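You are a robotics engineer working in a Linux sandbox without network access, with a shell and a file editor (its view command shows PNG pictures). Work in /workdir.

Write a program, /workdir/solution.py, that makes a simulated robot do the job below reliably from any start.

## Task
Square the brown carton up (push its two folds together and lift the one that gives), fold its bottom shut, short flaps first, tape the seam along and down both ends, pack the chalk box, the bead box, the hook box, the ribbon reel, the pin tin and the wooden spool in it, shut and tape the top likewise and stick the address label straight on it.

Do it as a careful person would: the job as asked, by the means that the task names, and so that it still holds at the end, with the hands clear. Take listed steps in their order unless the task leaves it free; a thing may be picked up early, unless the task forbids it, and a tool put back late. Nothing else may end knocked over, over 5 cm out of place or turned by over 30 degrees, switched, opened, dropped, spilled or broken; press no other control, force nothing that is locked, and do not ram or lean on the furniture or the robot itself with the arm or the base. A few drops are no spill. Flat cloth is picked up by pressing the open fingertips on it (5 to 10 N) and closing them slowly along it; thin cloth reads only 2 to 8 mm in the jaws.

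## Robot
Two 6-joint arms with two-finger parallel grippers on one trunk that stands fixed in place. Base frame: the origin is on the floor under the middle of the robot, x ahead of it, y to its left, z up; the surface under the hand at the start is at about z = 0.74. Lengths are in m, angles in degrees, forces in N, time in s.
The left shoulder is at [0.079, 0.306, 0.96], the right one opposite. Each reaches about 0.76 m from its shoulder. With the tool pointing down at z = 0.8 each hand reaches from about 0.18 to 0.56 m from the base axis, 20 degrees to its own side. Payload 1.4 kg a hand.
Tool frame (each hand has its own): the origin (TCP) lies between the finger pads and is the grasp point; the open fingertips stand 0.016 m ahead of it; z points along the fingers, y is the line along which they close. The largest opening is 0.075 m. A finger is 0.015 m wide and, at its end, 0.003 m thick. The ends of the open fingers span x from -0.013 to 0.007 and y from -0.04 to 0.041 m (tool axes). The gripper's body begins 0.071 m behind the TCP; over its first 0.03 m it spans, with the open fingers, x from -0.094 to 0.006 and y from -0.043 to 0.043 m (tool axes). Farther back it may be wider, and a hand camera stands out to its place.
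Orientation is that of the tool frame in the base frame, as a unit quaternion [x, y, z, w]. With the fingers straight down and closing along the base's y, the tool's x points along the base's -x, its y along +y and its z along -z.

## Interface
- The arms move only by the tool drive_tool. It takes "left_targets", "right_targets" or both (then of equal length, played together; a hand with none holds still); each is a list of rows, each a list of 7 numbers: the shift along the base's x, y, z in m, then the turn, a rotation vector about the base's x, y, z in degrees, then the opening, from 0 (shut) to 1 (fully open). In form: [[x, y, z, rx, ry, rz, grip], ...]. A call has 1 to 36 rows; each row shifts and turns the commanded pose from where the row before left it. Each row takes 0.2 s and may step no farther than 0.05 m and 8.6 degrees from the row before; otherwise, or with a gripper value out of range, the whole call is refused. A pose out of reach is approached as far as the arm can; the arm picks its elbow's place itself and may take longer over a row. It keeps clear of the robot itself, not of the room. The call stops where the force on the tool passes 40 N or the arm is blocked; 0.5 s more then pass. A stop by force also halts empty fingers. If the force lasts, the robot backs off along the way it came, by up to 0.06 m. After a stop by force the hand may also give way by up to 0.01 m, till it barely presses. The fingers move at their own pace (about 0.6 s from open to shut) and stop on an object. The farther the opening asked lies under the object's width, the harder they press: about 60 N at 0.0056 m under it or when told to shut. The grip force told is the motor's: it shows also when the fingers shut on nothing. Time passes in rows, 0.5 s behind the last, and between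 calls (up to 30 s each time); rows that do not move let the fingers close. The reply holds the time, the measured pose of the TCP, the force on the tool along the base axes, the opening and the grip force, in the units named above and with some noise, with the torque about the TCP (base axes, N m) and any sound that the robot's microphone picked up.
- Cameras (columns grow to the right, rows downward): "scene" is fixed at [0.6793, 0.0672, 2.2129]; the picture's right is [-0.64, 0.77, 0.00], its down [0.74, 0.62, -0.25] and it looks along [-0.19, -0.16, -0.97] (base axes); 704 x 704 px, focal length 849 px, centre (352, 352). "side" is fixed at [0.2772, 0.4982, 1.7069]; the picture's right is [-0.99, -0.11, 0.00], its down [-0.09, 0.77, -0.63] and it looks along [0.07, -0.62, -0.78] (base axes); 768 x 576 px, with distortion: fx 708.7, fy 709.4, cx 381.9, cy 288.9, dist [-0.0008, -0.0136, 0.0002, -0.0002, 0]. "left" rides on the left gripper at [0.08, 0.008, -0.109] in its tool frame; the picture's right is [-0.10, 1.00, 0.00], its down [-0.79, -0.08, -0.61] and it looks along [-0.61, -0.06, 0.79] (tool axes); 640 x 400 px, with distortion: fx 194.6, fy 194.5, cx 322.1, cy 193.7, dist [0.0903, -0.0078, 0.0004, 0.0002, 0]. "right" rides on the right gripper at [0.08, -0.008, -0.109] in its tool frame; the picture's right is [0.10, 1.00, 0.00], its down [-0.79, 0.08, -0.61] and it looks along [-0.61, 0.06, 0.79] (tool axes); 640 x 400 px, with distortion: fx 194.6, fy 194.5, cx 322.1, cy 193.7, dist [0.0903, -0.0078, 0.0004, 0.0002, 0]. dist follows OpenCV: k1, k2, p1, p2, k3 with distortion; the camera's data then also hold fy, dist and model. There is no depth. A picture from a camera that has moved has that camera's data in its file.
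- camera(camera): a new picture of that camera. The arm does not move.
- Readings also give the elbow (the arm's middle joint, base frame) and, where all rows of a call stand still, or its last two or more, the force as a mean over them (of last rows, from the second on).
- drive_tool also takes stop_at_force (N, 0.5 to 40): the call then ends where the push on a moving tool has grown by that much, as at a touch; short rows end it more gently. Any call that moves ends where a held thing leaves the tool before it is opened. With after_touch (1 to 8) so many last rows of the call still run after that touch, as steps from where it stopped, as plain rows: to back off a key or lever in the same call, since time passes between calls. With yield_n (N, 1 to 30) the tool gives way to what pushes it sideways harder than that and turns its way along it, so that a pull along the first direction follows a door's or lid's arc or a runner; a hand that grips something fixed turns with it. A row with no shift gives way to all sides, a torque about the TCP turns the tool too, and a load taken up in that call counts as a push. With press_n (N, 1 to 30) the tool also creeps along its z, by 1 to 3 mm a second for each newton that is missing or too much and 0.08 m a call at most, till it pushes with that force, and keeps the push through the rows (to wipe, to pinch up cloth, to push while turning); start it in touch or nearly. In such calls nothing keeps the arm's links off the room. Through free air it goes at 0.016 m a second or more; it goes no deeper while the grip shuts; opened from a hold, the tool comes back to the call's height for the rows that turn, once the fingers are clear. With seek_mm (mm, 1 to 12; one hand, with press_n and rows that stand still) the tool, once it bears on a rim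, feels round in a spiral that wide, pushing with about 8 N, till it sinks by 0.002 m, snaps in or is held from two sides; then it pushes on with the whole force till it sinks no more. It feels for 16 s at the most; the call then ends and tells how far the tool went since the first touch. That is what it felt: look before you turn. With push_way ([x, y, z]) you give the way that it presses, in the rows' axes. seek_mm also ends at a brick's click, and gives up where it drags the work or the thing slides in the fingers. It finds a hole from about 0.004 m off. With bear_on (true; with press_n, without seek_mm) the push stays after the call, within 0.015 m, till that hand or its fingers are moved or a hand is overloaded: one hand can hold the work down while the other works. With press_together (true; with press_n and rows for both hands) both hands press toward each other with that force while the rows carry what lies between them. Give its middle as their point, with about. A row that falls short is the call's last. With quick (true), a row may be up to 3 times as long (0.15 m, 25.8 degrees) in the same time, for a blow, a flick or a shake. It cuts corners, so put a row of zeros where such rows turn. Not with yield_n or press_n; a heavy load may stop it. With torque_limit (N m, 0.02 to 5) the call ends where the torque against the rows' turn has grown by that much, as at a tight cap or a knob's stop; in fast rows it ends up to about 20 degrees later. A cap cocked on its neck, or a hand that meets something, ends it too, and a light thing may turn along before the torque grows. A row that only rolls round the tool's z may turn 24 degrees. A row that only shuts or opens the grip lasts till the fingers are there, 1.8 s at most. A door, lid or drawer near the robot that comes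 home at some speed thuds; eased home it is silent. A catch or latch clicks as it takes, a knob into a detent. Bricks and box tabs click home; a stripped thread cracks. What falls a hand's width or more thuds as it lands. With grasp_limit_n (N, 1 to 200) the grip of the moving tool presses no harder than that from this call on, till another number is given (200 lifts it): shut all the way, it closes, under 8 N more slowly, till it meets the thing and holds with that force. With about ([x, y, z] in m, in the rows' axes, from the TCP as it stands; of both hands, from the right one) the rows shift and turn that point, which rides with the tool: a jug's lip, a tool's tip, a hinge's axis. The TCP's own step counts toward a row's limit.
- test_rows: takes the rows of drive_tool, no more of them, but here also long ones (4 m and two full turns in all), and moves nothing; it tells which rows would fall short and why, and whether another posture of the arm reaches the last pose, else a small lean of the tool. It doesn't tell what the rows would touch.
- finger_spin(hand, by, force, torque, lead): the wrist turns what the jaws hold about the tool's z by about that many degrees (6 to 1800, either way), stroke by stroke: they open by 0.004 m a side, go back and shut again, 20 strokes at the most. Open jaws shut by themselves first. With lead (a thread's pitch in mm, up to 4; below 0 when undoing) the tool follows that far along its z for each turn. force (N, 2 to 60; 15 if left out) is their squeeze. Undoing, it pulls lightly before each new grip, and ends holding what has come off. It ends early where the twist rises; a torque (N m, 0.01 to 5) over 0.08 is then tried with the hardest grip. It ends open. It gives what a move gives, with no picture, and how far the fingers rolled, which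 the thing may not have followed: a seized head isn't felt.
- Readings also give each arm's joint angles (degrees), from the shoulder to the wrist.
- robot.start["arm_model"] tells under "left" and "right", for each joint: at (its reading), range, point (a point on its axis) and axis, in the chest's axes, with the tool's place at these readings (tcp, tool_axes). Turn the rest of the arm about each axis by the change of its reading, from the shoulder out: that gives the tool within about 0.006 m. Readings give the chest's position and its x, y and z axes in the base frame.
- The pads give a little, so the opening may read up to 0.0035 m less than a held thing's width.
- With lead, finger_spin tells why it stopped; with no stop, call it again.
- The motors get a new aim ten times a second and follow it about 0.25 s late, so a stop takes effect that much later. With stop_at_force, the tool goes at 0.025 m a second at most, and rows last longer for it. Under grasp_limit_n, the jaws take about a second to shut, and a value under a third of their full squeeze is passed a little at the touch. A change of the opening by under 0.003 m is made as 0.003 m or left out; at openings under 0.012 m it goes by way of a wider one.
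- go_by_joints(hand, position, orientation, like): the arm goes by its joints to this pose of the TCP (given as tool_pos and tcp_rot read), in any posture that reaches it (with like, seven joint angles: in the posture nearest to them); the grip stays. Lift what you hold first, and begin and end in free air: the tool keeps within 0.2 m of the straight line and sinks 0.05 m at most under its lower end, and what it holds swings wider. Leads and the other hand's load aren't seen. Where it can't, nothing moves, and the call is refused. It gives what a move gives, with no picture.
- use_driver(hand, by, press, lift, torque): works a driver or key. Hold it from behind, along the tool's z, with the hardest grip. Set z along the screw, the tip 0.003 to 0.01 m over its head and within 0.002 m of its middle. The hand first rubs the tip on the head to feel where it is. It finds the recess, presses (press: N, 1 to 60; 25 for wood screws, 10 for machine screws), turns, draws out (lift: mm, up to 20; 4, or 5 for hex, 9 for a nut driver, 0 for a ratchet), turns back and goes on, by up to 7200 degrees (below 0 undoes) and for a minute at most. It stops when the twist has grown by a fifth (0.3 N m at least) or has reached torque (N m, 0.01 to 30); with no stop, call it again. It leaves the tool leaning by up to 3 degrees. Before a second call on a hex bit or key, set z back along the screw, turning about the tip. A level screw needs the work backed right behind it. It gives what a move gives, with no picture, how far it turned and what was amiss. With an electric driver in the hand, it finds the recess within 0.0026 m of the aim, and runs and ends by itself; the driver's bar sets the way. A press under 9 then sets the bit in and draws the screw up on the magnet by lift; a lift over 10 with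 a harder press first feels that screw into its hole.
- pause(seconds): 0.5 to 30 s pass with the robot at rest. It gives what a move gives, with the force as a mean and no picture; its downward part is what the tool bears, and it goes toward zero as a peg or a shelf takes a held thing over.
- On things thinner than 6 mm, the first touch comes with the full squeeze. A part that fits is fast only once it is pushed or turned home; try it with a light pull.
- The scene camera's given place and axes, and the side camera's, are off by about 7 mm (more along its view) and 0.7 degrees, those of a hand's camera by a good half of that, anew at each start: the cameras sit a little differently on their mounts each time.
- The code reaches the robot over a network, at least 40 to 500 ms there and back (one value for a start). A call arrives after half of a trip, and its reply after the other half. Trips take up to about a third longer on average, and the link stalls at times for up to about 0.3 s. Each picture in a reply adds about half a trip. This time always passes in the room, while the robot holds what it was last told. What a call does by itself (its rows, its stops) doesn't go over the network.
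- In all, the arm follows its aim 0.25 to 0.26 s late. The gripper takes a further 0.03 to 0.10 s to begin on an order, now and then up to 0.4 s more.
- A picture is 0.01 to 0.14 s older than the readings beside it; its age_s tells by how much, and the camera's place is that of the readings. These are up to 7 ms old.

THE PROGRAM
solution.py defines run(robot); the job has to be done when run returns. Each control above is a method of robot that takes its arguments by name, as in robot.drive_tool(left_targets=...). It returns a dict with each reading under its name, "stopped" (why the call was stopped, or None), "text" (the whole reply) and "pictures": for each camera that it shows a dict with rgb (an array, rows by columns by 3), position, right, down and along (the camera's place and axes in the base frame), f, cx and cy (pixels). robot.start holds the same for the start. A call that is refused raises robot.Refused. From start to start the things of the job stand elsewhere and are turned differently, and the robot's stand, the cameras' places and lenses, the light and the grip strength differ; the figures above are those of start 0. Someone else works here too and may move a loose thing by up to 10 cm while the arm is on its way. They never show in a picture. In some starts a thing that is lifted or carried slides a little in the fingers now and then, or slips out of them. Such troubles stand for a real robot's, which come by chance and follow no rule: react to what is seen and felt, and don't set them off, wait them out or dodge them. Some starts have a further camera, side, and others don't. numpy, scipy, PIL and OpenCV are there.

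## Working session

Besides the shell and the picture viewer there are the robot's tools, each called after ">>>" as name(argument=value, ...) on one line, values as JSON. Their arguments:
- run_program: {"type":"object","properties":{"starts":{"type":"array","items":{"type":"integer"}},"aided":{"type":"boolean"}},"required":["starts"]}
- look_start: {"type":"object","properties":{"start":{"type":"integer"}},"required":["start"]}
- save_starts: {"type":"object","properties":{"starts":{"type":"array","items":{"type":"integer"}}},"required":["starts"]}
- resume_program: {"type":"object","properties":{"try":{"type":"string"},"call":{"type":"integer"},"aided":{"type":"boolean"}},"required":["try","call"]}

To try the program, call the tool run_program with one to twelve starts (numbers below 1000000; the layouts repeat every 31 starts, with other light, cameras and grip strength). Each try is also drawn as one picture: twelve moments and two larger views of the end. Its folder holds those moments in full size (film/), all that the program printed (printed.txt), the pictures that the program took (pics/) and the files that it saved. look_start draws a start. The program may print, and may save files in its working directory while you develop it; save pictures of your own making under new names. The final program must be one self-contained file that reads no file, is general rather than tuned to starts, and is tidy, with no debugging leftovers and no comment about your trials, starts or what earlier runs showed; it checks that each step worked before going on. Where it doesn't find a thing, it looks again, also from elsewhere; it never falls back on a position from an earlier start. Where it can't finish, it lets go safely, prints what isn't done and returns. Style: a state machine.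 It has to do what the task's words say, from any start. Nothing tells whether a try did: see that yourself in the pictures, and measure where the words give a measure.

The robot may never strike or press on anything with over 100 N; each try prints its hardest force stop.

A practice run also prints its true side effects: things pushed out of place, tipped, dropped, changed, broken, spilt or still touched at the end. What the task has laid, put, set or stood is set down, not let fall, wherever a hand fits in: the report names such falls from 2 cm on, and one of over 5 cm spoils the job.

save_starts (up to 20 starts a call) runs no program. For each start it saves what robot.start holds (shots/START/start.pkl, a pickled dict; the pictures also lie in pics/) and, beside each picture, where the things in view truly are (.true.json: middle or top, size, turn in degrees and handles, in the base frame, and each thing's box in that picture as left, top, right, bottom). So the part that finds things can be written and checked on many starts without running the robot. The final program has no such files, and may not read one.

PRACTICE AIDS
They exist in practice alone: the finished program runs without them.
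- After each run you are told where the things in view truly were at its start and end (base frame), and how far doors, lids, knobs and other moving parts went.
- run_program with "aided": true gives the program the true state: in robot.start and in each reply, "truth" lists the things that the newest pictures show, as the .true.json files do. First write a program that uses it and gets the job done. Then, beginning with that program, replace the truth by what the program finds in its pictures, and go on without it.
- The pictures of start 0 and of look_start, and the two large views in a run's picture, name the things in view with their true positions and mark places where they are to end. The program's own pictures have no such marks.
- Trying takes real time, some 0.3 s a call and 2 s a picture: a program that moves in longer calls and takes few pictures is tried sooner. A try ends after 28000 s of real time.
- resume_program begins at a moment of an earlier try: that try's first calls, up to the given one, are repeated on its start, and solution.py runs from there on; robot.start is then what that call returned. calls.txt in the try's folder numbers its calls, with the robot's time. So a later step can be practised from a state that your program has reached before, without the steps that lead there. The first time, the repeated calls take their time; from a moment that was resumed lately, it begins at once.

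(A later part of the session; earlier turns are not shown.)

```bash
cd /workdir; ls -la --time-style=full-iso runs | tail -12; ls tools src; ls -la --time-style=full-iso bak | sort -k6,7 | tail -8
```

```text
drwxr-xr-x   4 agent agent  4096 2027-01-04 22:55:08.071760605 +0000 126_start174
drwxr-xr-x   4 agent agent  4096 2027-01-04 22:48:40.963744278 +0000 126_start175
drwxr-xr-x   4 agent agent  4096 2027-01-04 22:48:16.607743250 +0000 126_start176
drwxr-xr-x   4 agent agent  4096 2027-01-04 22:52:25.975753768 +0000 126_start177
drwxr-xr-x   4 agent agent  4096 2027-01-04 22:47:27.883741195 +0000 126_start178
drwxr-xr-x   4 agent agent  4096 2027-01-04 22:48:43.355744379 +0000 126_start179
drwxr-xr-x   4 agent agent  4096 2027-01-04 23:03:41.971782281 +0000 126_start180
drwxr-xr-x   4 agent agent  4096 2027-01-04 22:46:49.983739597 +0000 126_start181
drwxr-xr-x   4 agent agent  4096 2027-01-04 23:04:16.575783740 +0000 126_start182
drwxr-xr-x   4 agent agent  4096 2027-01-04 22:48:17.119743272 +0000 126_start183
drwxr-xr-x   4 agent agent  4096 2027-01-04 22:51:19.947750983 +0000 126_start184
drwxr-xr-x   4 agent agent  4096 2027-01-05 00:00:16.003925435 +0000 127_start179
src:
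__pycache__
body.py
calib.py
carton.py
dev.py
dev0.py
eyes.py
find.py
harness.py
head.txt
job.py
job1.py
job2.py
job3.py
job4.py
job5.py
kin.py
motion.py
plan.py
room.py
vision.py
x_drop.py

tools:
build.py
crop.py
dr.sh
draw.py
dry.py
ed.py
ends.py
exp.sh
gs.sh
last.sh
lc.sh
m.py
mont.py
ortho.py
pic.py
sol.sh
tab.py
tr.sh
-rw-r--r--  1 agent agent 167070 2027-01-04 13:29:50.049986447 +0000 solution114.py
drwxr-xr-x  3 agent agent   4096 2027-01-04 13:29:50.054041540 +0000 src114
-rw-r--r--  1 agent agent 167906 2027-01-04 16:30:59.801360493 +0000 solution117.py
drwxr-xr-x  3 agent agent   4096 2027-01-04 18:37:06.965825717 +0000 src122
-rw-r--r--  1 agent agent 168326 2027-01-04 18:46:34.963055819 +0000 solution123.py
-rw-r--r--  1 agent agent 169327 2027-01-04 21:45:51.799585301 +0000 solution126.py
drwxr-xr-x 13 agent agent   4096 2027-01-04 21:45:51.799585301 +0000 .
drwxr-xr-x 11 agent agent   4096 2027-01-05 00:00:22.271925700 +0000 ..
```

```bash
cd /workdir && grep -n "^def \|^class \|^    def " solution.py | awk -F'[(:]' '{printf "%s:%s; ", $1, $2}' | sed 's/    def /./g; s/def //g' | fold -w 220
```

```text
31:class Trouble; 35:other; 39:vec; 43:unit; 48:cross; 52:cos_sin; 56:heading; 62:azimuth; 66:rx; 71:ry; 76:rz; 81:spin; 86:turn; 90:rotvec; 98:wrap; 102:frame; 110:inv; 114:apply; 118:shifted; 122:backed; 126:about; 131
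:axes; 138:pointing; 143:blend; 147:gap; 156:arm_base; 160:chain; 170:fk; 174:solve; 192:ik; 198:reach; 205:wrist_radius; 211:spare; 219:joint_axes; 230:loaded; 239:class Block; 242:.__init__; 247:distances; 256:standing
; 272:tipped; 277:hand_balls; 282:arm_balls; 293:room_gap; 299:as_read; 304:self_gap; 309:arms_gap; 314:comfort; 333:best; 349:variants; 367:class Carton; 374:.__init__; 383:.but; 386:.nudged; 391:.hinge; 399:.blocks; 41
4:.points; 421:.solid; 430:ramp; 434:class View; 437:.__init__; 458:.pixels; 468:.rays; 473:.shows; 484:.read; 488:.brown; 491:.black; 497:first_hits; 515:class Outline; 518:.__init__; 565:.offsets; 571:.scores; 593:edge
_lines; 609:agreeing; 632:class Fit; 638:.__init__; 652:.unpack; 657:.edges; 694:class Truing; 707:.__init__; 715:.bend; 725:.true; 729:.read; 735:twist; 740:calibrate; 748:.unpack; 752:.misses; 776:tone; 780:class Stenc
il; 787:.__init__; 791:.outside; 796:.coat; 802:.paint; 813:class Solid; 816:.__init__; 819:.extent; 823:.cast; 842:class Figure; 845:.__init__; 852:.paint; 864:box_looks; 865:.face; 871:round_looks; 911:item_radius; 915
:alike; 920:class Sighting; 923:.__init__; 928:grain; 935:match; 969:vacancy; 971:.vacant; 980:search; 991:search_leaning; 993:.near; 998:.climb; 1014:drooping; 1024:search_hanging; 1038:item_blocks; 1045:gun_at; 1049:ly
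ing_gun; 1053:gun_blocks; 1058:class Room; 1065:.__init__; 1069:.anchor; 1081:.shapes; 1092:.things; 1095:.blocks; 1106:.inland; 1113:lying_flat; 1118:upright; 1123:near_foot; 1127:tilted; 1132:rolled_up; 1138:free_room;
 1144:pin_pose; 1148:fold_pose; 1152:plan_squaring; 1160:.plan_pin; 1163:.margins; 1176:folds; 1187:clamping; 1193:plan_clamp; 1205:plan_slide; 1206:.plan; 1213:squaring_margins; 1220:squaring_place; 1222:.margins; 1232:
on_far_flap; 1239:raising; 1255:before_shearing; 1260:set_down; 1264:plan_raising; 1265:.margins; 1280:ends; 1285:plan_carry; 1290:plan_drag; 1294:.options; 1298:.margins; 1307:plan_carton_drag; 1308:.gain; 1314:swung; 1
318:turned_over; 1324:plan_swing; 1330:bent; 1339:flap_hold; 1347:plan_bend; 1356:.margins; 1364:pressing; 1374:plan_press; 1388:astride; 1395:plan_squeeze; 1398:.margins; 1417:gun_load; 1421:over_gun; 1429:gun_margins; 
1436:plain_holds; 1445:plan_plain_hold; 1450:gun_gap; 1454:gun_inland; 1461:gun_room; 1465:gun_aside; 1467:.margins; 1474:gun_rest; 1476:.margins; 1488:landing; 1496:gun_spots; 1503:plan_landing; 1507:.plan_at; 1517:.spo
t_margins; 1527:plan_gun_move; 1544:gun_tops; 1554:plan_gun_drag; 1556:.gain; 1564:working_gun; 1574:paddle_pose; 1579:steady_pose; 1584:plan_holder; 1589:.margins; 1598:plan_paddle; 1602:plan_steady; 1617:column; 1622:g
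irth; 1627:gape; 1633:on_item; 1644:in_slot; 1651:plan_slot; 1656:.margins; 1671:past_flaps; 1680:slot_blocks; 1684:headroom; 1689:free_slots; 1694:.height; 1697:.footprint; 1701:.level; 1716:grip_margins; 1720:over_item
; 1724:plan_grip; 1735:taking; 1739:plan_take; 1741:.margins; 1758:plan_tipping; 1764:tipped_flat; 1770:plan_put; 1775:.margins; 1785:plan_packing; 1792:packing_margins; 1802:on_feeder; 1806:label_place; 1810:label_hold;
 1814:between_pads; 1819:over_label; 1823:plan_label; 1826:.margins; 1835:dab; 1840:plan_dab; 1842:.margins; 1852:places; 1859:best_spot; 1866:best_place; 1867:.all_margins; 1876:short_flap_margins; 1885:swinging_margins
; 1893:clear_of_gun; 1895:.margins; 1907:lying_place; 1909:.moved; 1912:.margins; 1920:taping_margins; 1928:sealing_margins; 1947:between; 1954:by_joints; 1966:joint_distance; 1970:class Route; 1973:.__init__; 1977:.clea
r; 1986:.near; 1990:.find; 2006:.tightened; 2021:class Arms; 2024:.__init__; 2035:.true_up; 2041:.read; 2044:.bearing; 2048:.pose; 2052:.aim; 2055:.tip; 2058:.width; 2061:.force; 2064:.joints; 2067:.shape; 2070:.balls; 2
073:.halted; 2078:.play; 2102:.run; 2107:.line; 2113:.both; 2122:.shift; 2125:.grip; 2128:.settle; 2135:.lag; 2139:.feel; 2148:.travel; 2164:.park; 2170:.withdraw; 2196:looking; 2202:vantages; 2209:class Eyes; 2212:.__in
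it__; 2216:.look; 2227:.place; 2240:.unblocked; 2245:.watch; 2265:roughly; 2286:loose; 2291:agree; 2296:likelihood; 2300:class Bench; 2303:.__init__; 2311:.required; 2319:.around; 2323:.park; 2327:.go; 2334:.go_both; 233
9:.region; 2365:.views_of; 2375:.sure; 2379:.sight; 2387:.find; 2400:.note; 2403:.approach; 2420:.review; 2433:.true_up; 2465:.locate; 2484:class Folder; 2487:.touch; 2497:.clamped; 2502:.slide_flat; 2521:.unmoved; 2529:
.pin_lower_layer; 2547:.open_up; 2573:.pinch; 2578:.let_go; 2582:.raise_up; 2610:.clamp_ends; 2620:.carry; 2628:.drag; 2635:.shift_carton; 2653:.swing_over; 2668:.bend; 2699:.press_short_flaps; 2715:.squeeze; 2748:class 
Taper; 2751:.lift_gun; 2772:.lay_gun; 2785:.move_gun; 2805:.roll; 2818:.strips; 2823:.hold_down; 2829:.roll_on_end; 2846:.tape_seam; 2899:class Packer; 2902:.lift_item; 2920:.still_held; 2924:.release; 2930:.put_item; 29
39:.put_back; 2943:.lower; 2956:.set_inside; 2982:.seek; 3005:.views_into_carton; 3019:class Labeller; 3022:.peel; 3040:.views_of_label; 3046:.show_label; 3060:.lay_label; 3076:.find_label; 3084:.dab_label; 3103:report; 
3108:class Job; 3111:.__init__; 3119:.survey; 3138:.clear_bench; 3152:.make_room; 3170:.square; 3177:.spot; 3181:.placed; 3187:.stand; 3210:.fold_short; 3225:.crease_short; 3235:.fold_long; 3247:.take_gun; 3258:.tape; 32
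63:.check_tape; 3272:.rest_gun; 3277:.turn_round; 3283:.lay_on_side; 3290:.fetch; 3321:.stow; 3326:.gun_is_back; 3330:.return_gun; 3338:.leave_gun; 3341:.stick_label; 3348:.smooth_label; 3354:.free_hands; 3373:.lose; 338
1:.regroup; 3397:.give_up; 3406:.run; 3427:run; 
```

>>> run_program(starts=[185,186,187,188,189,190,191,192,193,194,195,196])

```text
start 185: the program ran to its end; ended at 1762 s after 869 calls; force stops 0; side effects: none; picture: runs/128_start185/film.png
truly, at the start (base frame, m): brown carton middle [0.396, 0.016, 0.742], turned -75.0 degrees; chalk box middle [0.246, 0.202, 0.752], turned -35.0 degrees; brown carton inside top [0.353, 0.005, 0.818], turned -75.0 degrees; bead box middle [0.58, 0.086, 0.757], turned -12.0 degrees; hook box middle [0.347, 0.19, 0.75], turned -86.0 degrees; ribbon reel middle [0.233, 0.282, 0.754], turned -96.0 degrees; pin tin middle [0.199, 0.035, 0.753], turned 58.0 degrees; wooden spool middle [0.342, 0.312, 0.76], turned -119.0 degrees; address label middle [0.534, 0.233, 0.815], turned -78.0 degrees; spool rod middle [0.336, 0.39, 0.794], turned -86.0 degrees; spool rod middle [0.378, 0.393, 0.794], turned -86.0 degrees; spool rod middle [0.42, 0.396, 0.794], turned -86.0 degrees; brown carton back bottom flap middle [0.35, -0.152, 0.751], turned to 0.0 degrees (shut 90.0, open 0.0); brown carton front bottom flap middle [0.311, -0.007, 0.742], turned to 0.0 degrees (shut 90.0, open 0.0); cone holder middle [0.244, 0.379, 0.757], turned -86.0 degrees; brown carton left bottom flap middle [0.305, 0.028, 0.748], turned to 0.0 degrees (shut 90.0, open 0.0)
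truly, at the end (base frame, m): brown carton middle [0.572, -0.175, 0.792], turned -51.0 degrees; chalk box middle [0.582, -0.251, 0.759], turned 121.0 degrees; brown carton inside top [0.512, -0.224, 0.748], turned -51.0 degrees; bead box middle [0.545, -0.198, 0.76], turned -60.0 degrees; hook box middle [0.508, -0.148, 0.757], turned -43.0 degrees; ribbon reel middle [0.471, -0.194, 0.761], turned -169.0 degrees; wooden spool middle [0.495, -0.242, 0.764], turned 11.0 degrees; address label middle [0.495, -0.247, 0.845], turned -141.0 degrees; spool rod middle [0.336, 0.39, 0.794], turned -86.0 degrees; spool rod middle [0.378, 0.393, 0.794], turned -86.0 degrees; spool rod middle [0.42, 0.396, 0.794], turned -86.0 degrees; thread mast middle [0.518, 0.402, 0.85], turned -86.0 degrees; spool rod middle [0.462, 0.398, 0.794], turned -86.0 degrees; cone holder middle [0.24, 0.439, 0.757], turned -86.0 degrees; cone holder middle [0.244, 0.379, 0.757], turned -86.0 degrees; rod block middle [0.431, 0.396, 0.754], turned -86.0 degrees
truly, parts that move: brown carton back bottom flap turns from 90 (shut) to 0 (open) degrees: 0 at the start, -2.6 to 90.3 on the way, 90 at the end; brown carton front bottom flap turns from 90 (shut) to 0 (open) degrees: 0 at the start, -3.8 to 90.3 on the way, 90 at the end; brown carton left bottom flap turns from 90 (shut) to 0 (open) degrees: 0 at the start, -1.6 to 164.3 on the way, 89.7 at the end; brown carton back wall turns from 90 (shut) to 0 (open) degrees: 178 at the start, 90.4 to 178 on the way, 92.2 at the end; brown carton left wall turns from 90 (shut) to 0 (open) degrees: 2 at the start, 2 to 89.6 on the way, 87.8 at the end; brown carton back top flap turns from 90 (shut) to 0 (open) degrees: 0 at the start, -1 to 90.4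 on the way, 90.3 at the end; brown carton left top flap turns from 90 (shut) to 0 (open) degrees: 0 at the start, -0.9 to 146.6 on the way, 90 at the end; brown carton front top flap turns from 90 (shut) to 0 (open) degrees: 0 at the start, -0.7 to 90.3 on the way, 90.2 at the end
Trouble in fetch: stopped in row 8 (left hand): the held thing left the tool; the commanded pose is now the measured one
Trouble in fetch: stopped in row 24 (left hand): the held thing left the tool; the commanded pose is now the measured one
Done.

start 186: the program ran to its end; ended at 1399 s after 851 calls; force stops 0; side effects: none; picture: runs/128_start186/film.png
truly, at the start (base frame, m): brown carton middle [0.423, -0.264, 0.742], turned -107.0 degrees; chalk box middle [0.294, -0.007, 0.752], turned 137.0 degrees; brown carton inside top [0.38, -0.251, 0.818], turned -107.0 degrees; bead box middle [0.376, -0.071, 0.757], turned 95.0 degrees; hook box middle [0.298, 0.081, 0.75], turned -151.0 degrees; ribbon reel middle [0.388, 0.104, 0.754], turned 149.0 degrees; pin tin middle [0.472, 0.024, 0.753], turned 16.0 degrees; wooden spool middle [0.301, -0.103, 0.76], turned 169.0 degrees; address label middle [0.65, -0.001, 0.815], turned -119.0 degrees; cone holder middle [0.348, 0.375, 0.757], turned -97.0 degrees; cone holder middle [0.341, 0.316, 0.757], turned -97.0 degrees; brown carton front bottom flap middle [0.338, -0.238, 0.742], turned to 0.0 degrees (shut 90.0, open 0.0); felt pad middle [0.357, 0.451, 0.744], turned -97.0 degrees; brown carton left bottom flap middle [0.352, -0.205, 0.748], turned to 0.0 degrees (shut 90.0, open 0.0); brown carton back bottom flap middle [0.294, -0.381, 0.751], turned to 0.0 degrees (shut 90.0, open 0.0); brown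 carton left wall middle [0.433, -0.23, 0.748], turned to 2.0 degrees (shut 90.0, open 0.0)
truly, at the end (base frame, m): brown carton middle [0.536, -0.193, 0.792], turned -52.0 degrees; chalk box middle [0.542, -0.262, 0.759], turned 118.0 degrees; brown carton inside top [0.475, -0.24, 0.748], turned -52.0 degrees; bead box middle [0.507, -0.213, 0.76], turned 126.0 degrees; ribbon reel middle [0.427, -0.213, 0.761], turned -63.0 degrees; pin tin middle [0.491, -0.296, 0.76], turned -41.0 degrees; wooden spool middle [0.456, -0.257, 0.764], turned -80.0 degrees; address label middle [0.452, -0.26, 0.845], turned -141.0 degrees; cone holder middle [0.348, 0.375, 0.757], turned -97.0 degrees; cone holder middle [0.341, 0.316, 0.757], turned -97.0 degrees; felt pad middle [0.357, 0.451, 0.744], turned -97.0 degrees; thread guide bar middle [0.44, 0.405, 0.746], turned -97.0 degrees; felt pad middle [0.367, 0.533, 0.744], turned -97.0 degrees; cone holder middle [0.334, 0.256, 0.757], turned -97.0 degrees; brown carton back top flap middle [0.446, -0.266, 0.843], turned to 90.3 degrees (shut 90.0, open 0.0); spool rod middle [0.42, 0.19, 0.794], turned -97.0 degrees
truly, parts that move: brown carton front bottom flap turns from 90 (shut) to 0 (open) degrees: 0 at the start, -4.5 to 90.3 on the way, 90 at the end; brown carton left bottom flap turns from 90 (shut) to 0 (open) degrees: 0 at the start, -1.2 to 165 on the way, 89.7 at the end; brown carton back bottom flap turns from 90 (shut) to 0 (open) degrees: 0 at the start, -6.3 to 90.3 on the way, 90 at the end; brown carton left wall turns from 90 (shut) to 0 (open) degrees: 2 at the start, 2 to 90.2 on the way, 88.8 at the end; brown carton left top flap turns from 90 (shut) to 0 (open) degrees: 0 at the start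, -0.4 to 146.5 on the way, 90 at the end; brown carton back wall turns from 90 (shut) to 0 (open) degrees: 178 at the start, 89.8 to 178 on the way, 91.2 at the end; brown carton front top flap turns from 90 (shut) to 0 (open) degrees: 0 at the start, -0.6 to 90.3 on the way, 90.2 at the end; brown carton back top flap turns from 90 (shut) to 0 (open) degrees: 0 at the start, 0 to 90.3 on the way, 90.3 at the end
Done.

start 187: the program ran to its end; ended at 1833 s after 1040 calls; force stops 0; side effects: none; picture: runs/128_start187/film.png
truly, at the start (base frame, m): brown carton middle [0.524, -0.201, 0.742], turned -98.0 degrees; chalk box middle [0.403, -0.031, 0.752], turned 113.0 degrees; brown carton inside top [0.479, -0.195, 0.818], turned -98.0 degrees; bead box middle [0.48, -0.031, 0.757], turned -128.0 degrees; hook box middle [0.719, -0.178, 0.75], turned 111.0 degrees; ribbon reel middle [0.405, 0.104, 0.754], turned 177.0 degrees; pin tin middle [0.554, 0.05, 0.753], turned -111.0 degrees; wooden spool middle [0.687, 0.133, 0.76], turned 1.0 degrees; address label middle [0.739, 0.013, 0.815], turned -92.0 degrees; brown carton front bottom flap middle [0.436, -0.189, 0.742], turned to 0.0 degrees (shut 90.0, open 0.0); brown carton left bottom flap middle [0.445, -0.154, 0.748], turned to 0.0 degrees (shut 90.0, open 0.0); brown carton back bottom flap middle [0.414, -0.337, 0.751], turned to 0.0 degrees (shut 90.0, open 0.0); brown carton right bottom flap middle [0.413, -0.372, 0.744], turned to -0.0 degrees (shut 90.0, open 0.0); brown carton left wall middle [0.529, -0.167, 0.748], turned to 2.0 degrees (shut 90.0, open 0.0); cone holder middle [0.447, 0.199, 0.757], turned -92.0 degrees; brown carton back wall middle [0.502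, -0.35, 0.751], turned to 178.0 degrees (shut 90.0, open 0.0)
truly, at the end (base frame, m): brown carton middle [0.552, -0.059, 0.792], turned -48.0 degrees; chalk box middle [0.562, -0.131, 0.759], turned 130.0 degrees; brown carton inside top [0.494, -0.11, 0.748], turned -48.0 degrees; bead box middle [0.519, -0.09, 0.76], turned -47.0 degrees; hook box middle [0.484, -0.13, 0.753], turned -48.0 degrees; ribbon reel middle [0.448, -0.077, 0.761], turned -32.0 degrees; pin tin middle [0.491, -0.135, 0.776], turned 49.0 degrees; wooden spool middle [0.517, -0.098, 0.798], turned 9.0 degrees; address label middle [0.471, -0.137, 0.845], turned -142.0 degrees; cone holder middle [0.454, 0.379, 0.757], turned -92.0 degrees; cone holder middle [0.452, 0.319, 0.757], turned -92.0 degrees; felt pad middle [0.456, 0.455, 0.744], turned -92.0 degrees; cone holder middle [0.449, 0.259, 0.757], turned -92.0 degrees; thread guide bar middle [0.543, 0.416, 0.746], turned -92.0 degrees; cone holder middle [0.447, 0.199, 0.757], turned -92.0 degrees; brown carton back top flap middle [0.468, -0.138, 0.843], turned to 90.2 degrees (shut 90.0, open 0.0)
truly, parts that move: brown carton front bottom flap turns from 90 (shut) to 0 (open) degrees: 0 at the start, -4.9 to 90.3 on the way, 90 at the end; brown carton left bottom flap turns from 90 (shut) to 0 (open) degrees: 0 at the start, -1.9 to 165.3 on the way, 89.7 at the end; brown carton back bottom flap turns from 90 (shut) to 0 (open) degrees: 0 at the start, -2.2 to 90.3 on the way, 90 at the end; brown carton right bottom flap turns from 90 (shut) to 0 (open) degrees: -0 at the start, -0.6 to 165.6 on the way, 89.7 at the end; brown carton left wall turns from 90 (shut) to 0 (open) degrees: 2 at the start, 2 to 90.5 on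 the way, 88.6 at the end; brown carton back wall turns from 90 (shut) to 0 (open) degrees: 178 at the start, 89.5 to 178 on the way, 91.4 at the end; brown carton left top flap turns from 90 (shut) to 0 (open) degrees: 0 at the start, 0 to 146.6 on the way, 89.9 at the end; brown carton front top flap turns from 90 (shut) to 0 (open) degrees: 0 at the start, -2.2 to 90.3 on the way, 90.2 at the end
Trouble in fetch: stopped in row 8 (left hand): the held thing left the tool; the commanded pose is now the measured one
Trouble in stow: the hand does not get into the carton
Trouble in tape: stopped in row 15 (right hand): the held thing left the tool; the commanded pose is now the measured one
Done.

start 188: the program ran to its end; ended at 1564 s after 904 calls; force stops 0; side effects: none; picture: runs/128_start188/film.png
truly, at the start (base frame, m): brown carton middle [0.518, -0.082, 0.742], turned -93.0 degrees; chalk box middle [0.381, 0.085, 0.752], turned -139.0 degrees; brown carton inside top [0.473, -0.079, 0.818], turned -93.0 degrees; bead box middle [0.364, 0.24, 0.757], turned 169.0 degrees; hook box middle [0.539, 0.098, 0.75], turned 96.0 degrees; ribbon reel middle [0.349, 0.164, 0.754], turned -79.0 degrees; pin tin middle [0.465, 0.113, 0.753], turned 136.0 degrees; wooden spool middle [0.334, -0.085, 0.76], turned -111.0 degrees; address label middle [0.641, 0.16, 0.815], turned -82.0 degrees; felt pad middle [0.325, 0.549, 0.744], turned -85.0 degrees; cone holder middle [0.331, 0.473, 0.757], turned -85.0 degrees; felt pad middle [0.317, 0.632, 0.744], turned -85.0 degrees; thread guide bar middle [0.415, 0.521, 0.746], turned -85.0 degrees; cone holder middle [0.337, 0.414, 0.757], turned -85.0 degrees; brown carton front bottom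 flap middle [0.429, -0.077, 0.742], turned to 0.0 degrees (shut 90.0, open 0.0); brown carton left bottom flap middle [0.435, -0.042, 0.748], turned to 0.0 degrees (shut 90.0, open 0.0)
truly, at the end (base frame, m): brown carton middle [0.554, -0.145, 0.792], turned -47.0 degrees; chalk box middle [0.565, -0.215, 0.759], turned 126.0 degrees; brown carton inside top [0.498, -0.198, 0.748], turned -47.0 degrees; hook box middle [0.479, -0.123, 0.757], turned -42.0 degrees; ribbon reel middle [0.451, -0.174, 0.761], turned 101.0 degrees; pin tin middle [0.517, -0.25, 0.76], turned 93.0 degrees; wooden spool middle [0.48, -0.213, 0.764], turned -79.0 degrees; address label middle [0.481, -0.223, 0.845], turned -140.0 degrees; cone holder middle [0.337, 0.414, 0.757], turned -85.0 degrees; cone holder middle [0.331, 0.473, 0.757], turned -85.0 degrees; cone holder middle [0.342, 0.354, 0.757], turned -85.0 degrees; spool rod middle [0.439, 0.307, 0.794], turned -85.0 degrees; cone holder middle [0.347, 0.294, 0.757], turned -85.0 degrees; felt pad middle [0.325, 0.549, 0.744], turned -85.0 degrees; spool rod middle [0.481, 0.311, 0.794], turned -85.0 degrees; thread guide bar middle [0.415, 0.521, 0.746], turned -85.0 degrees
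truly, parts that move: brown carton front bottom flap turns from 90 (shut) to 0 (open) degrees: 0 at the start, -4.6 to 90.3 on the way, 90 at the end; brown carton left bottom flap turns from 90 (shut) to 0 (open) degrees: 0 at the start, -2.4 to 164.4 on the way, 89.7 at the end; brown carton back bottom flap turns from 90 (shut) to 0 (open) degrees: 0 at the start, -2.2 to 90.3 on the way, 90 at the end; brown carton left wall turns from 90 (shut) to 0 (open) degrees: 2 at the start, 2 to 90.8 on the way, 88.6 at the end; brown carton back wall turns from 90 (shut) to 0 (open) degrees: 178 at the start, 89.2 to 178 on the way, 91.4 at the end; brown carton left top flap turns from 90 (shut) to 0 (open) degrees: 0 at the start, 0 to 146.6 on the way, 89.9 at the end; brown carton front top flap turns from 90 (shut) to 0 (open) degrees: 0 at the start, -1.1 to 90.3 on the way, 90.2 at the end; brown carton right bottom flap turns from 90 (shut) to 0 (open) degrees: -0 at the start, -0.6 to 166.1 on the way, 89.7 at the end
Trouble in fetch: the fingers missed the bead box
Done.

start 189: the program ran to its end; ended at 1451 s after 879 calls; force stops 0; side effects: none; picture: runs/128_start189/film.png
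truly, at the start (base frame, m): brown carton middle [0.465, -0.066, 0.742], turned -91.0 degrees; chalk box middle [0.454, 0.266, 0.752], turned 180.0 degrees; brown carton inside top [0.421, -0.065, 0.818], turned -91.0 degrees; bead box middle [0.54, 0.298, 0.757], turned -25.0 degrees; hook box middle [0.535, 0.102, 0.75], turned -29.0 degrees; ribbon reel middle [0.614, 0.076, 0.754], turned -4.0 degrees; pin tin middle [0.624, 0.286, 0.753], turned 172.0 degrees; wooden spool middle [0.437, 0.081, 0.76], turned 152.0 degrees; address label middle [0.651, 0.18, 0.815], turned -91.0 degrees; brown carton front bottom flap middle [0.376, -0.064, 0.742], turned to 0.0 degrees (shut 90.0, open 0.0); brown carton left bottom flap middle [0.381, -0.029, 0.748], turned to 0.0 degrees (shut 90.0, open 0.0); brown carton back bottom flap middle [0.373, -0.214, 0.751], turned to 0.0 degrees (shut 90.0, open 0.0); cone holder middle [0.36, 0.482, 0.757], turned -91.0 degrees; cone holder middle [0.359, 0.422, 0.757], turned -91.0 degrees; cone holder middle [0.361, 0.542, 0.757], turned -91.0 degrees; brown carton left wall middle [0.466, -0.031, 0.748], turned to 2.0 degrees (shut 90.0, open 0.0)
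truly, at the end (base frame, m): brown carton middle [0.533, -0.175, 0.792], turned -53.0 degrees; chalk box middle [0.539, -0.246, 0.759], turned -64.0 degrees; brown carton inside top [0.472, -0.221, 0.748], turned -53.0 degrees; bead box middle [0.503, -0.194, 0.76], turned 124.0 degrees; hook box middle [0.465, -0.15, 0.757], turned -55.0 degrees; ribbon reel middle [0.423, -0.185, 0.761], turned 96.0 degrees; pin tin middle [0.485, -0.279, 0.76], turned -159.0 degrees; wooden spool middle [0.454, -0.237, 0.764], turned -80.0 degrees; address label middle [0.448, -0.243, 0.845], turned -143.0 degrees; spool rod middle [0.45, 0.365, 0.794], turned -91.0 degrees; cone holder middle [0.359, 0.422, 0.757], turned -91.0 degrees; cone holder middle [0.357, 0.362, 0.757], turned -91.0 degrees; cone holder middle [0.36, 0.482, 0.757], turned -91.0 degrees; spool rod middle [0.492, 0.364, 0.794], turned -91.0 degrees; spool rod middle [0.534, 0.363, 0.794], turned -91.0 degrees; brown carton back top flap middle [0.443, -0.247, 0.843], turned to 90.3 degrees (shut 90.0, open 0.0)
truly, parts that move: brown carton front bottom flap turns from 90 (shut) to 0 (open) degrees: 0 at the start, -3.8 to 90.3 on the way, 90 at the end; brown carton left bottom flap turns from 90 (shut) to 0 (open) degrees: 0 at the start, -1.7 to 163.5 on the way, 89.7 at the end; brown carton back bottom flap turns from 90 (shut) to 0 (open) degrees: 0 at the start, -1.9 to 90.3 on the way, 90 at the end; brown carton left wall turns from 90 (shut) to 0 (open) degrees: 2 at the start, 2 to 90.1 on the way, 88.4 at the end; brown carton back wall turns from 90 (shut) to 0 (open) degrees: 178 at the start, 89.9 to 178 on the way, 91.6 at the end; brown carton left top flap turns from 90 (shut) to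 0 (open) degrees: 0 at the start, -0.4 to 146.5 on the way, 89.9 at the end; brown carton front top flap turns from 90 (shut) to 0 (open) degrees: 0 at the start, -0.5 to 90.3 on the way, 90.2 at the end; brown carton back top flap turns from 90 (shut) to 0 (open) degrees: 0 at the start, -0.9 to 90.3 on the way, 90.3 at the end
Done.

start 190: the program ran to its end; ended at 1613 s after 868 calls; force stops 0; side effects: none; picture: runs/128_start190/film.png
truly, at the start (base frame, m): brown carton middle [0.462, -0.152, 0.742], turned -56.0 degrees; chalk box middle [0.463, 0.058, 0.752], turned 127.0 degrees; brown carton inside top [0.426, -0.177, 0.818], turned -56.0 degrees; bead box middle [0.315, -0.027, 0.757], turned 112.0 degrees; hook box middle [0.557, 0.014, 0.75], turned -39.0 degrees; ribbon reel middle [0.345, 0.083, 0.754], turned -54.0 degrees; pin tin middle [0.42, 0.159, 0.753], turned 84.0 degrees; wooden spool middle [0.48, 0.148, 0.76], turned 174.0 degrees; address label middle [0.665, 0.027, 0.815], turned -64.0 degrees; cone holder middle [0.35, 0.23, 0.757], turned -91.0 degrees; spool rod middle [0.443, 0.233, 0.794], turned -91.0 degrees; brown carton left bottom flap middle [0.372, -0.17, 0.748], turned to 0.0 degrees (shut 90.0, open 0.0); spool rod middle [0.485, 0.232, 0.794], turned -91.0 degrees; brown carton front bottom flap middle [0.389, -0.202, 0.742], turned to 0.0 degrees (shut 90.0, open 0.0); cone holder middle [0.351, 0.29, 0.757], turned -91.0 degrees; brown carton left wall middle [0.443, -0.123, 0.748], turned to 2.0 degrees (shut 90.0, open 0.0)
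truly, at the end (base frame, m): brown carton middle [0.553, -0.171, 0.792], turned -52.0 degrees; chalk box middle [0.56, -0.243, 0.759], turned -60.0 degrees; brown carton inside top [0.493, -0.218, 0.748], turned -52.0 degrees; bead box middle [0.524, -0.19, 0.76], turned -58.0 degrees; ribbon reel middle [0.448, -0.189, 0.761], turned -71.0 degrees; pin tin middle [0.505, -0.272, 0.76], turned -72.0 degrees; wooden spool middle [0.474, -0.235, 0.764], turned -87.0 degrees; address label middle [0.465, -0.238, 0.845], turned -142.0 degrees; cone holder middle [0.354, 0.41, 0.757], turned -91.0 degrees; cone holder middle [0.353, 0.35, 0.757], turned -91.0 degrees; felt pad middle [0.356, 0.486, 0.744], turned -91.0 degrees; cone holder middle [0.351, 0.29, 0.757], turned -91.0 degrees; thread guide bar middle [0.443, 0.448, 0.746], turned -91.0 degrees; spool rod middle [0.443, 0.233, 0.794], turned -91.0 degrees; felt pad middle [0.358, 0.569, 0.744], turned -91.0 degrees; cone holder middle [0.35, 0.23, 0.757], turned -91.0 degrees
truly, parts that move: brown carton left bottom flap turns from 90 (shut) to 0 (open) degrees: 0 at the start, -0.9 to 164.5 on the way, 89.7 at the end; brown carton front bottom flap turns from 90 (shut) to 0 (open) degrees: 0 at the start, -4.5 to 90.3 on the way, 90 at the end; brown carton left wall turns from 90 (shut) to 0 (open) degrees: 2 at the start, 2 to 91 on the way, 88.4 at the end; brown carton left top flap turns from 90 (shut) to 0 (open) degrees: 0 at the start, 0 to 146.5 on the way, 90 at the end; brown carton front top flap turns from 90 (shut) to 0 (open) degrees: 0 at the start, -0.2 to 90.3 on the way, 90.2 at the end; brown carton back wall turns from 90 (shut) to 0 (open) degrees: 178 at the start, 89 to 178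 on the way, 91.6 at the end; brown carton back bottom flap turns from 90 (shut) to 0 (open) degrees: 0 at the start, -6.2 to 90.3 on the way, 90 at the end; brown carton back top flap turns from 90 (shut) to 0 (open) degrees: 0 at the start, -1.2 to 90.4 on the way, 90.3 at the end
Done.

start 191: the program ran to its end; ended at 1475 s after 822 calls; force stops 0; side effects: none; picture: runs/128_start191/film.png
truly, at the start (base frame, m): brown carton middle [0.447, -0.19, 0.742], turned -91.0 degrees; chalk box middle [0.33, 0.073, 0.752], turned 42.0 degrees; brown carton inside top [0.402, -0.189, 0.818], turned -91.0 degrees; bead box middle [0.535, 0.138, 0.757], turned -88.0 degrees; hook box middle [0.371, -0.019, 0.75], turned -128.0 degrees; ribbon reel middle [0.392, 0.196, 0.754], turned 91.0 degrees; pin tin middle [0.503, -0.002, 0.753], turned -73.0 degrees; wooden spool middle [0.616, -0.055, 0.76], turned 162.0 degrees; address label middle [0.657, 0.072, 0.815], turned -93.0 degrees; cone holder middle [0.379, 0.443, 0.757], turned -93.0 degrees; cone holder middle [0.375, 0.383, 0.757], turned -93.0 degrees; cone holder middle [0.372, 0.323, 0.757], turned -93.0 degrees; felt pad middle [0.383, 0.519, 0.744], turned -93.0 degrees; cone holder middle [0.369, 0.263, 0.757], turned -93.0 degrees; thread guide bar middle [0.469, 0.478, 0.746], turned -93.0 degrees; brown carton front bottom flap middle [0.358, -0.188, 0.742], turned to 0.0 degrees (shut 90.0, open 0.0)
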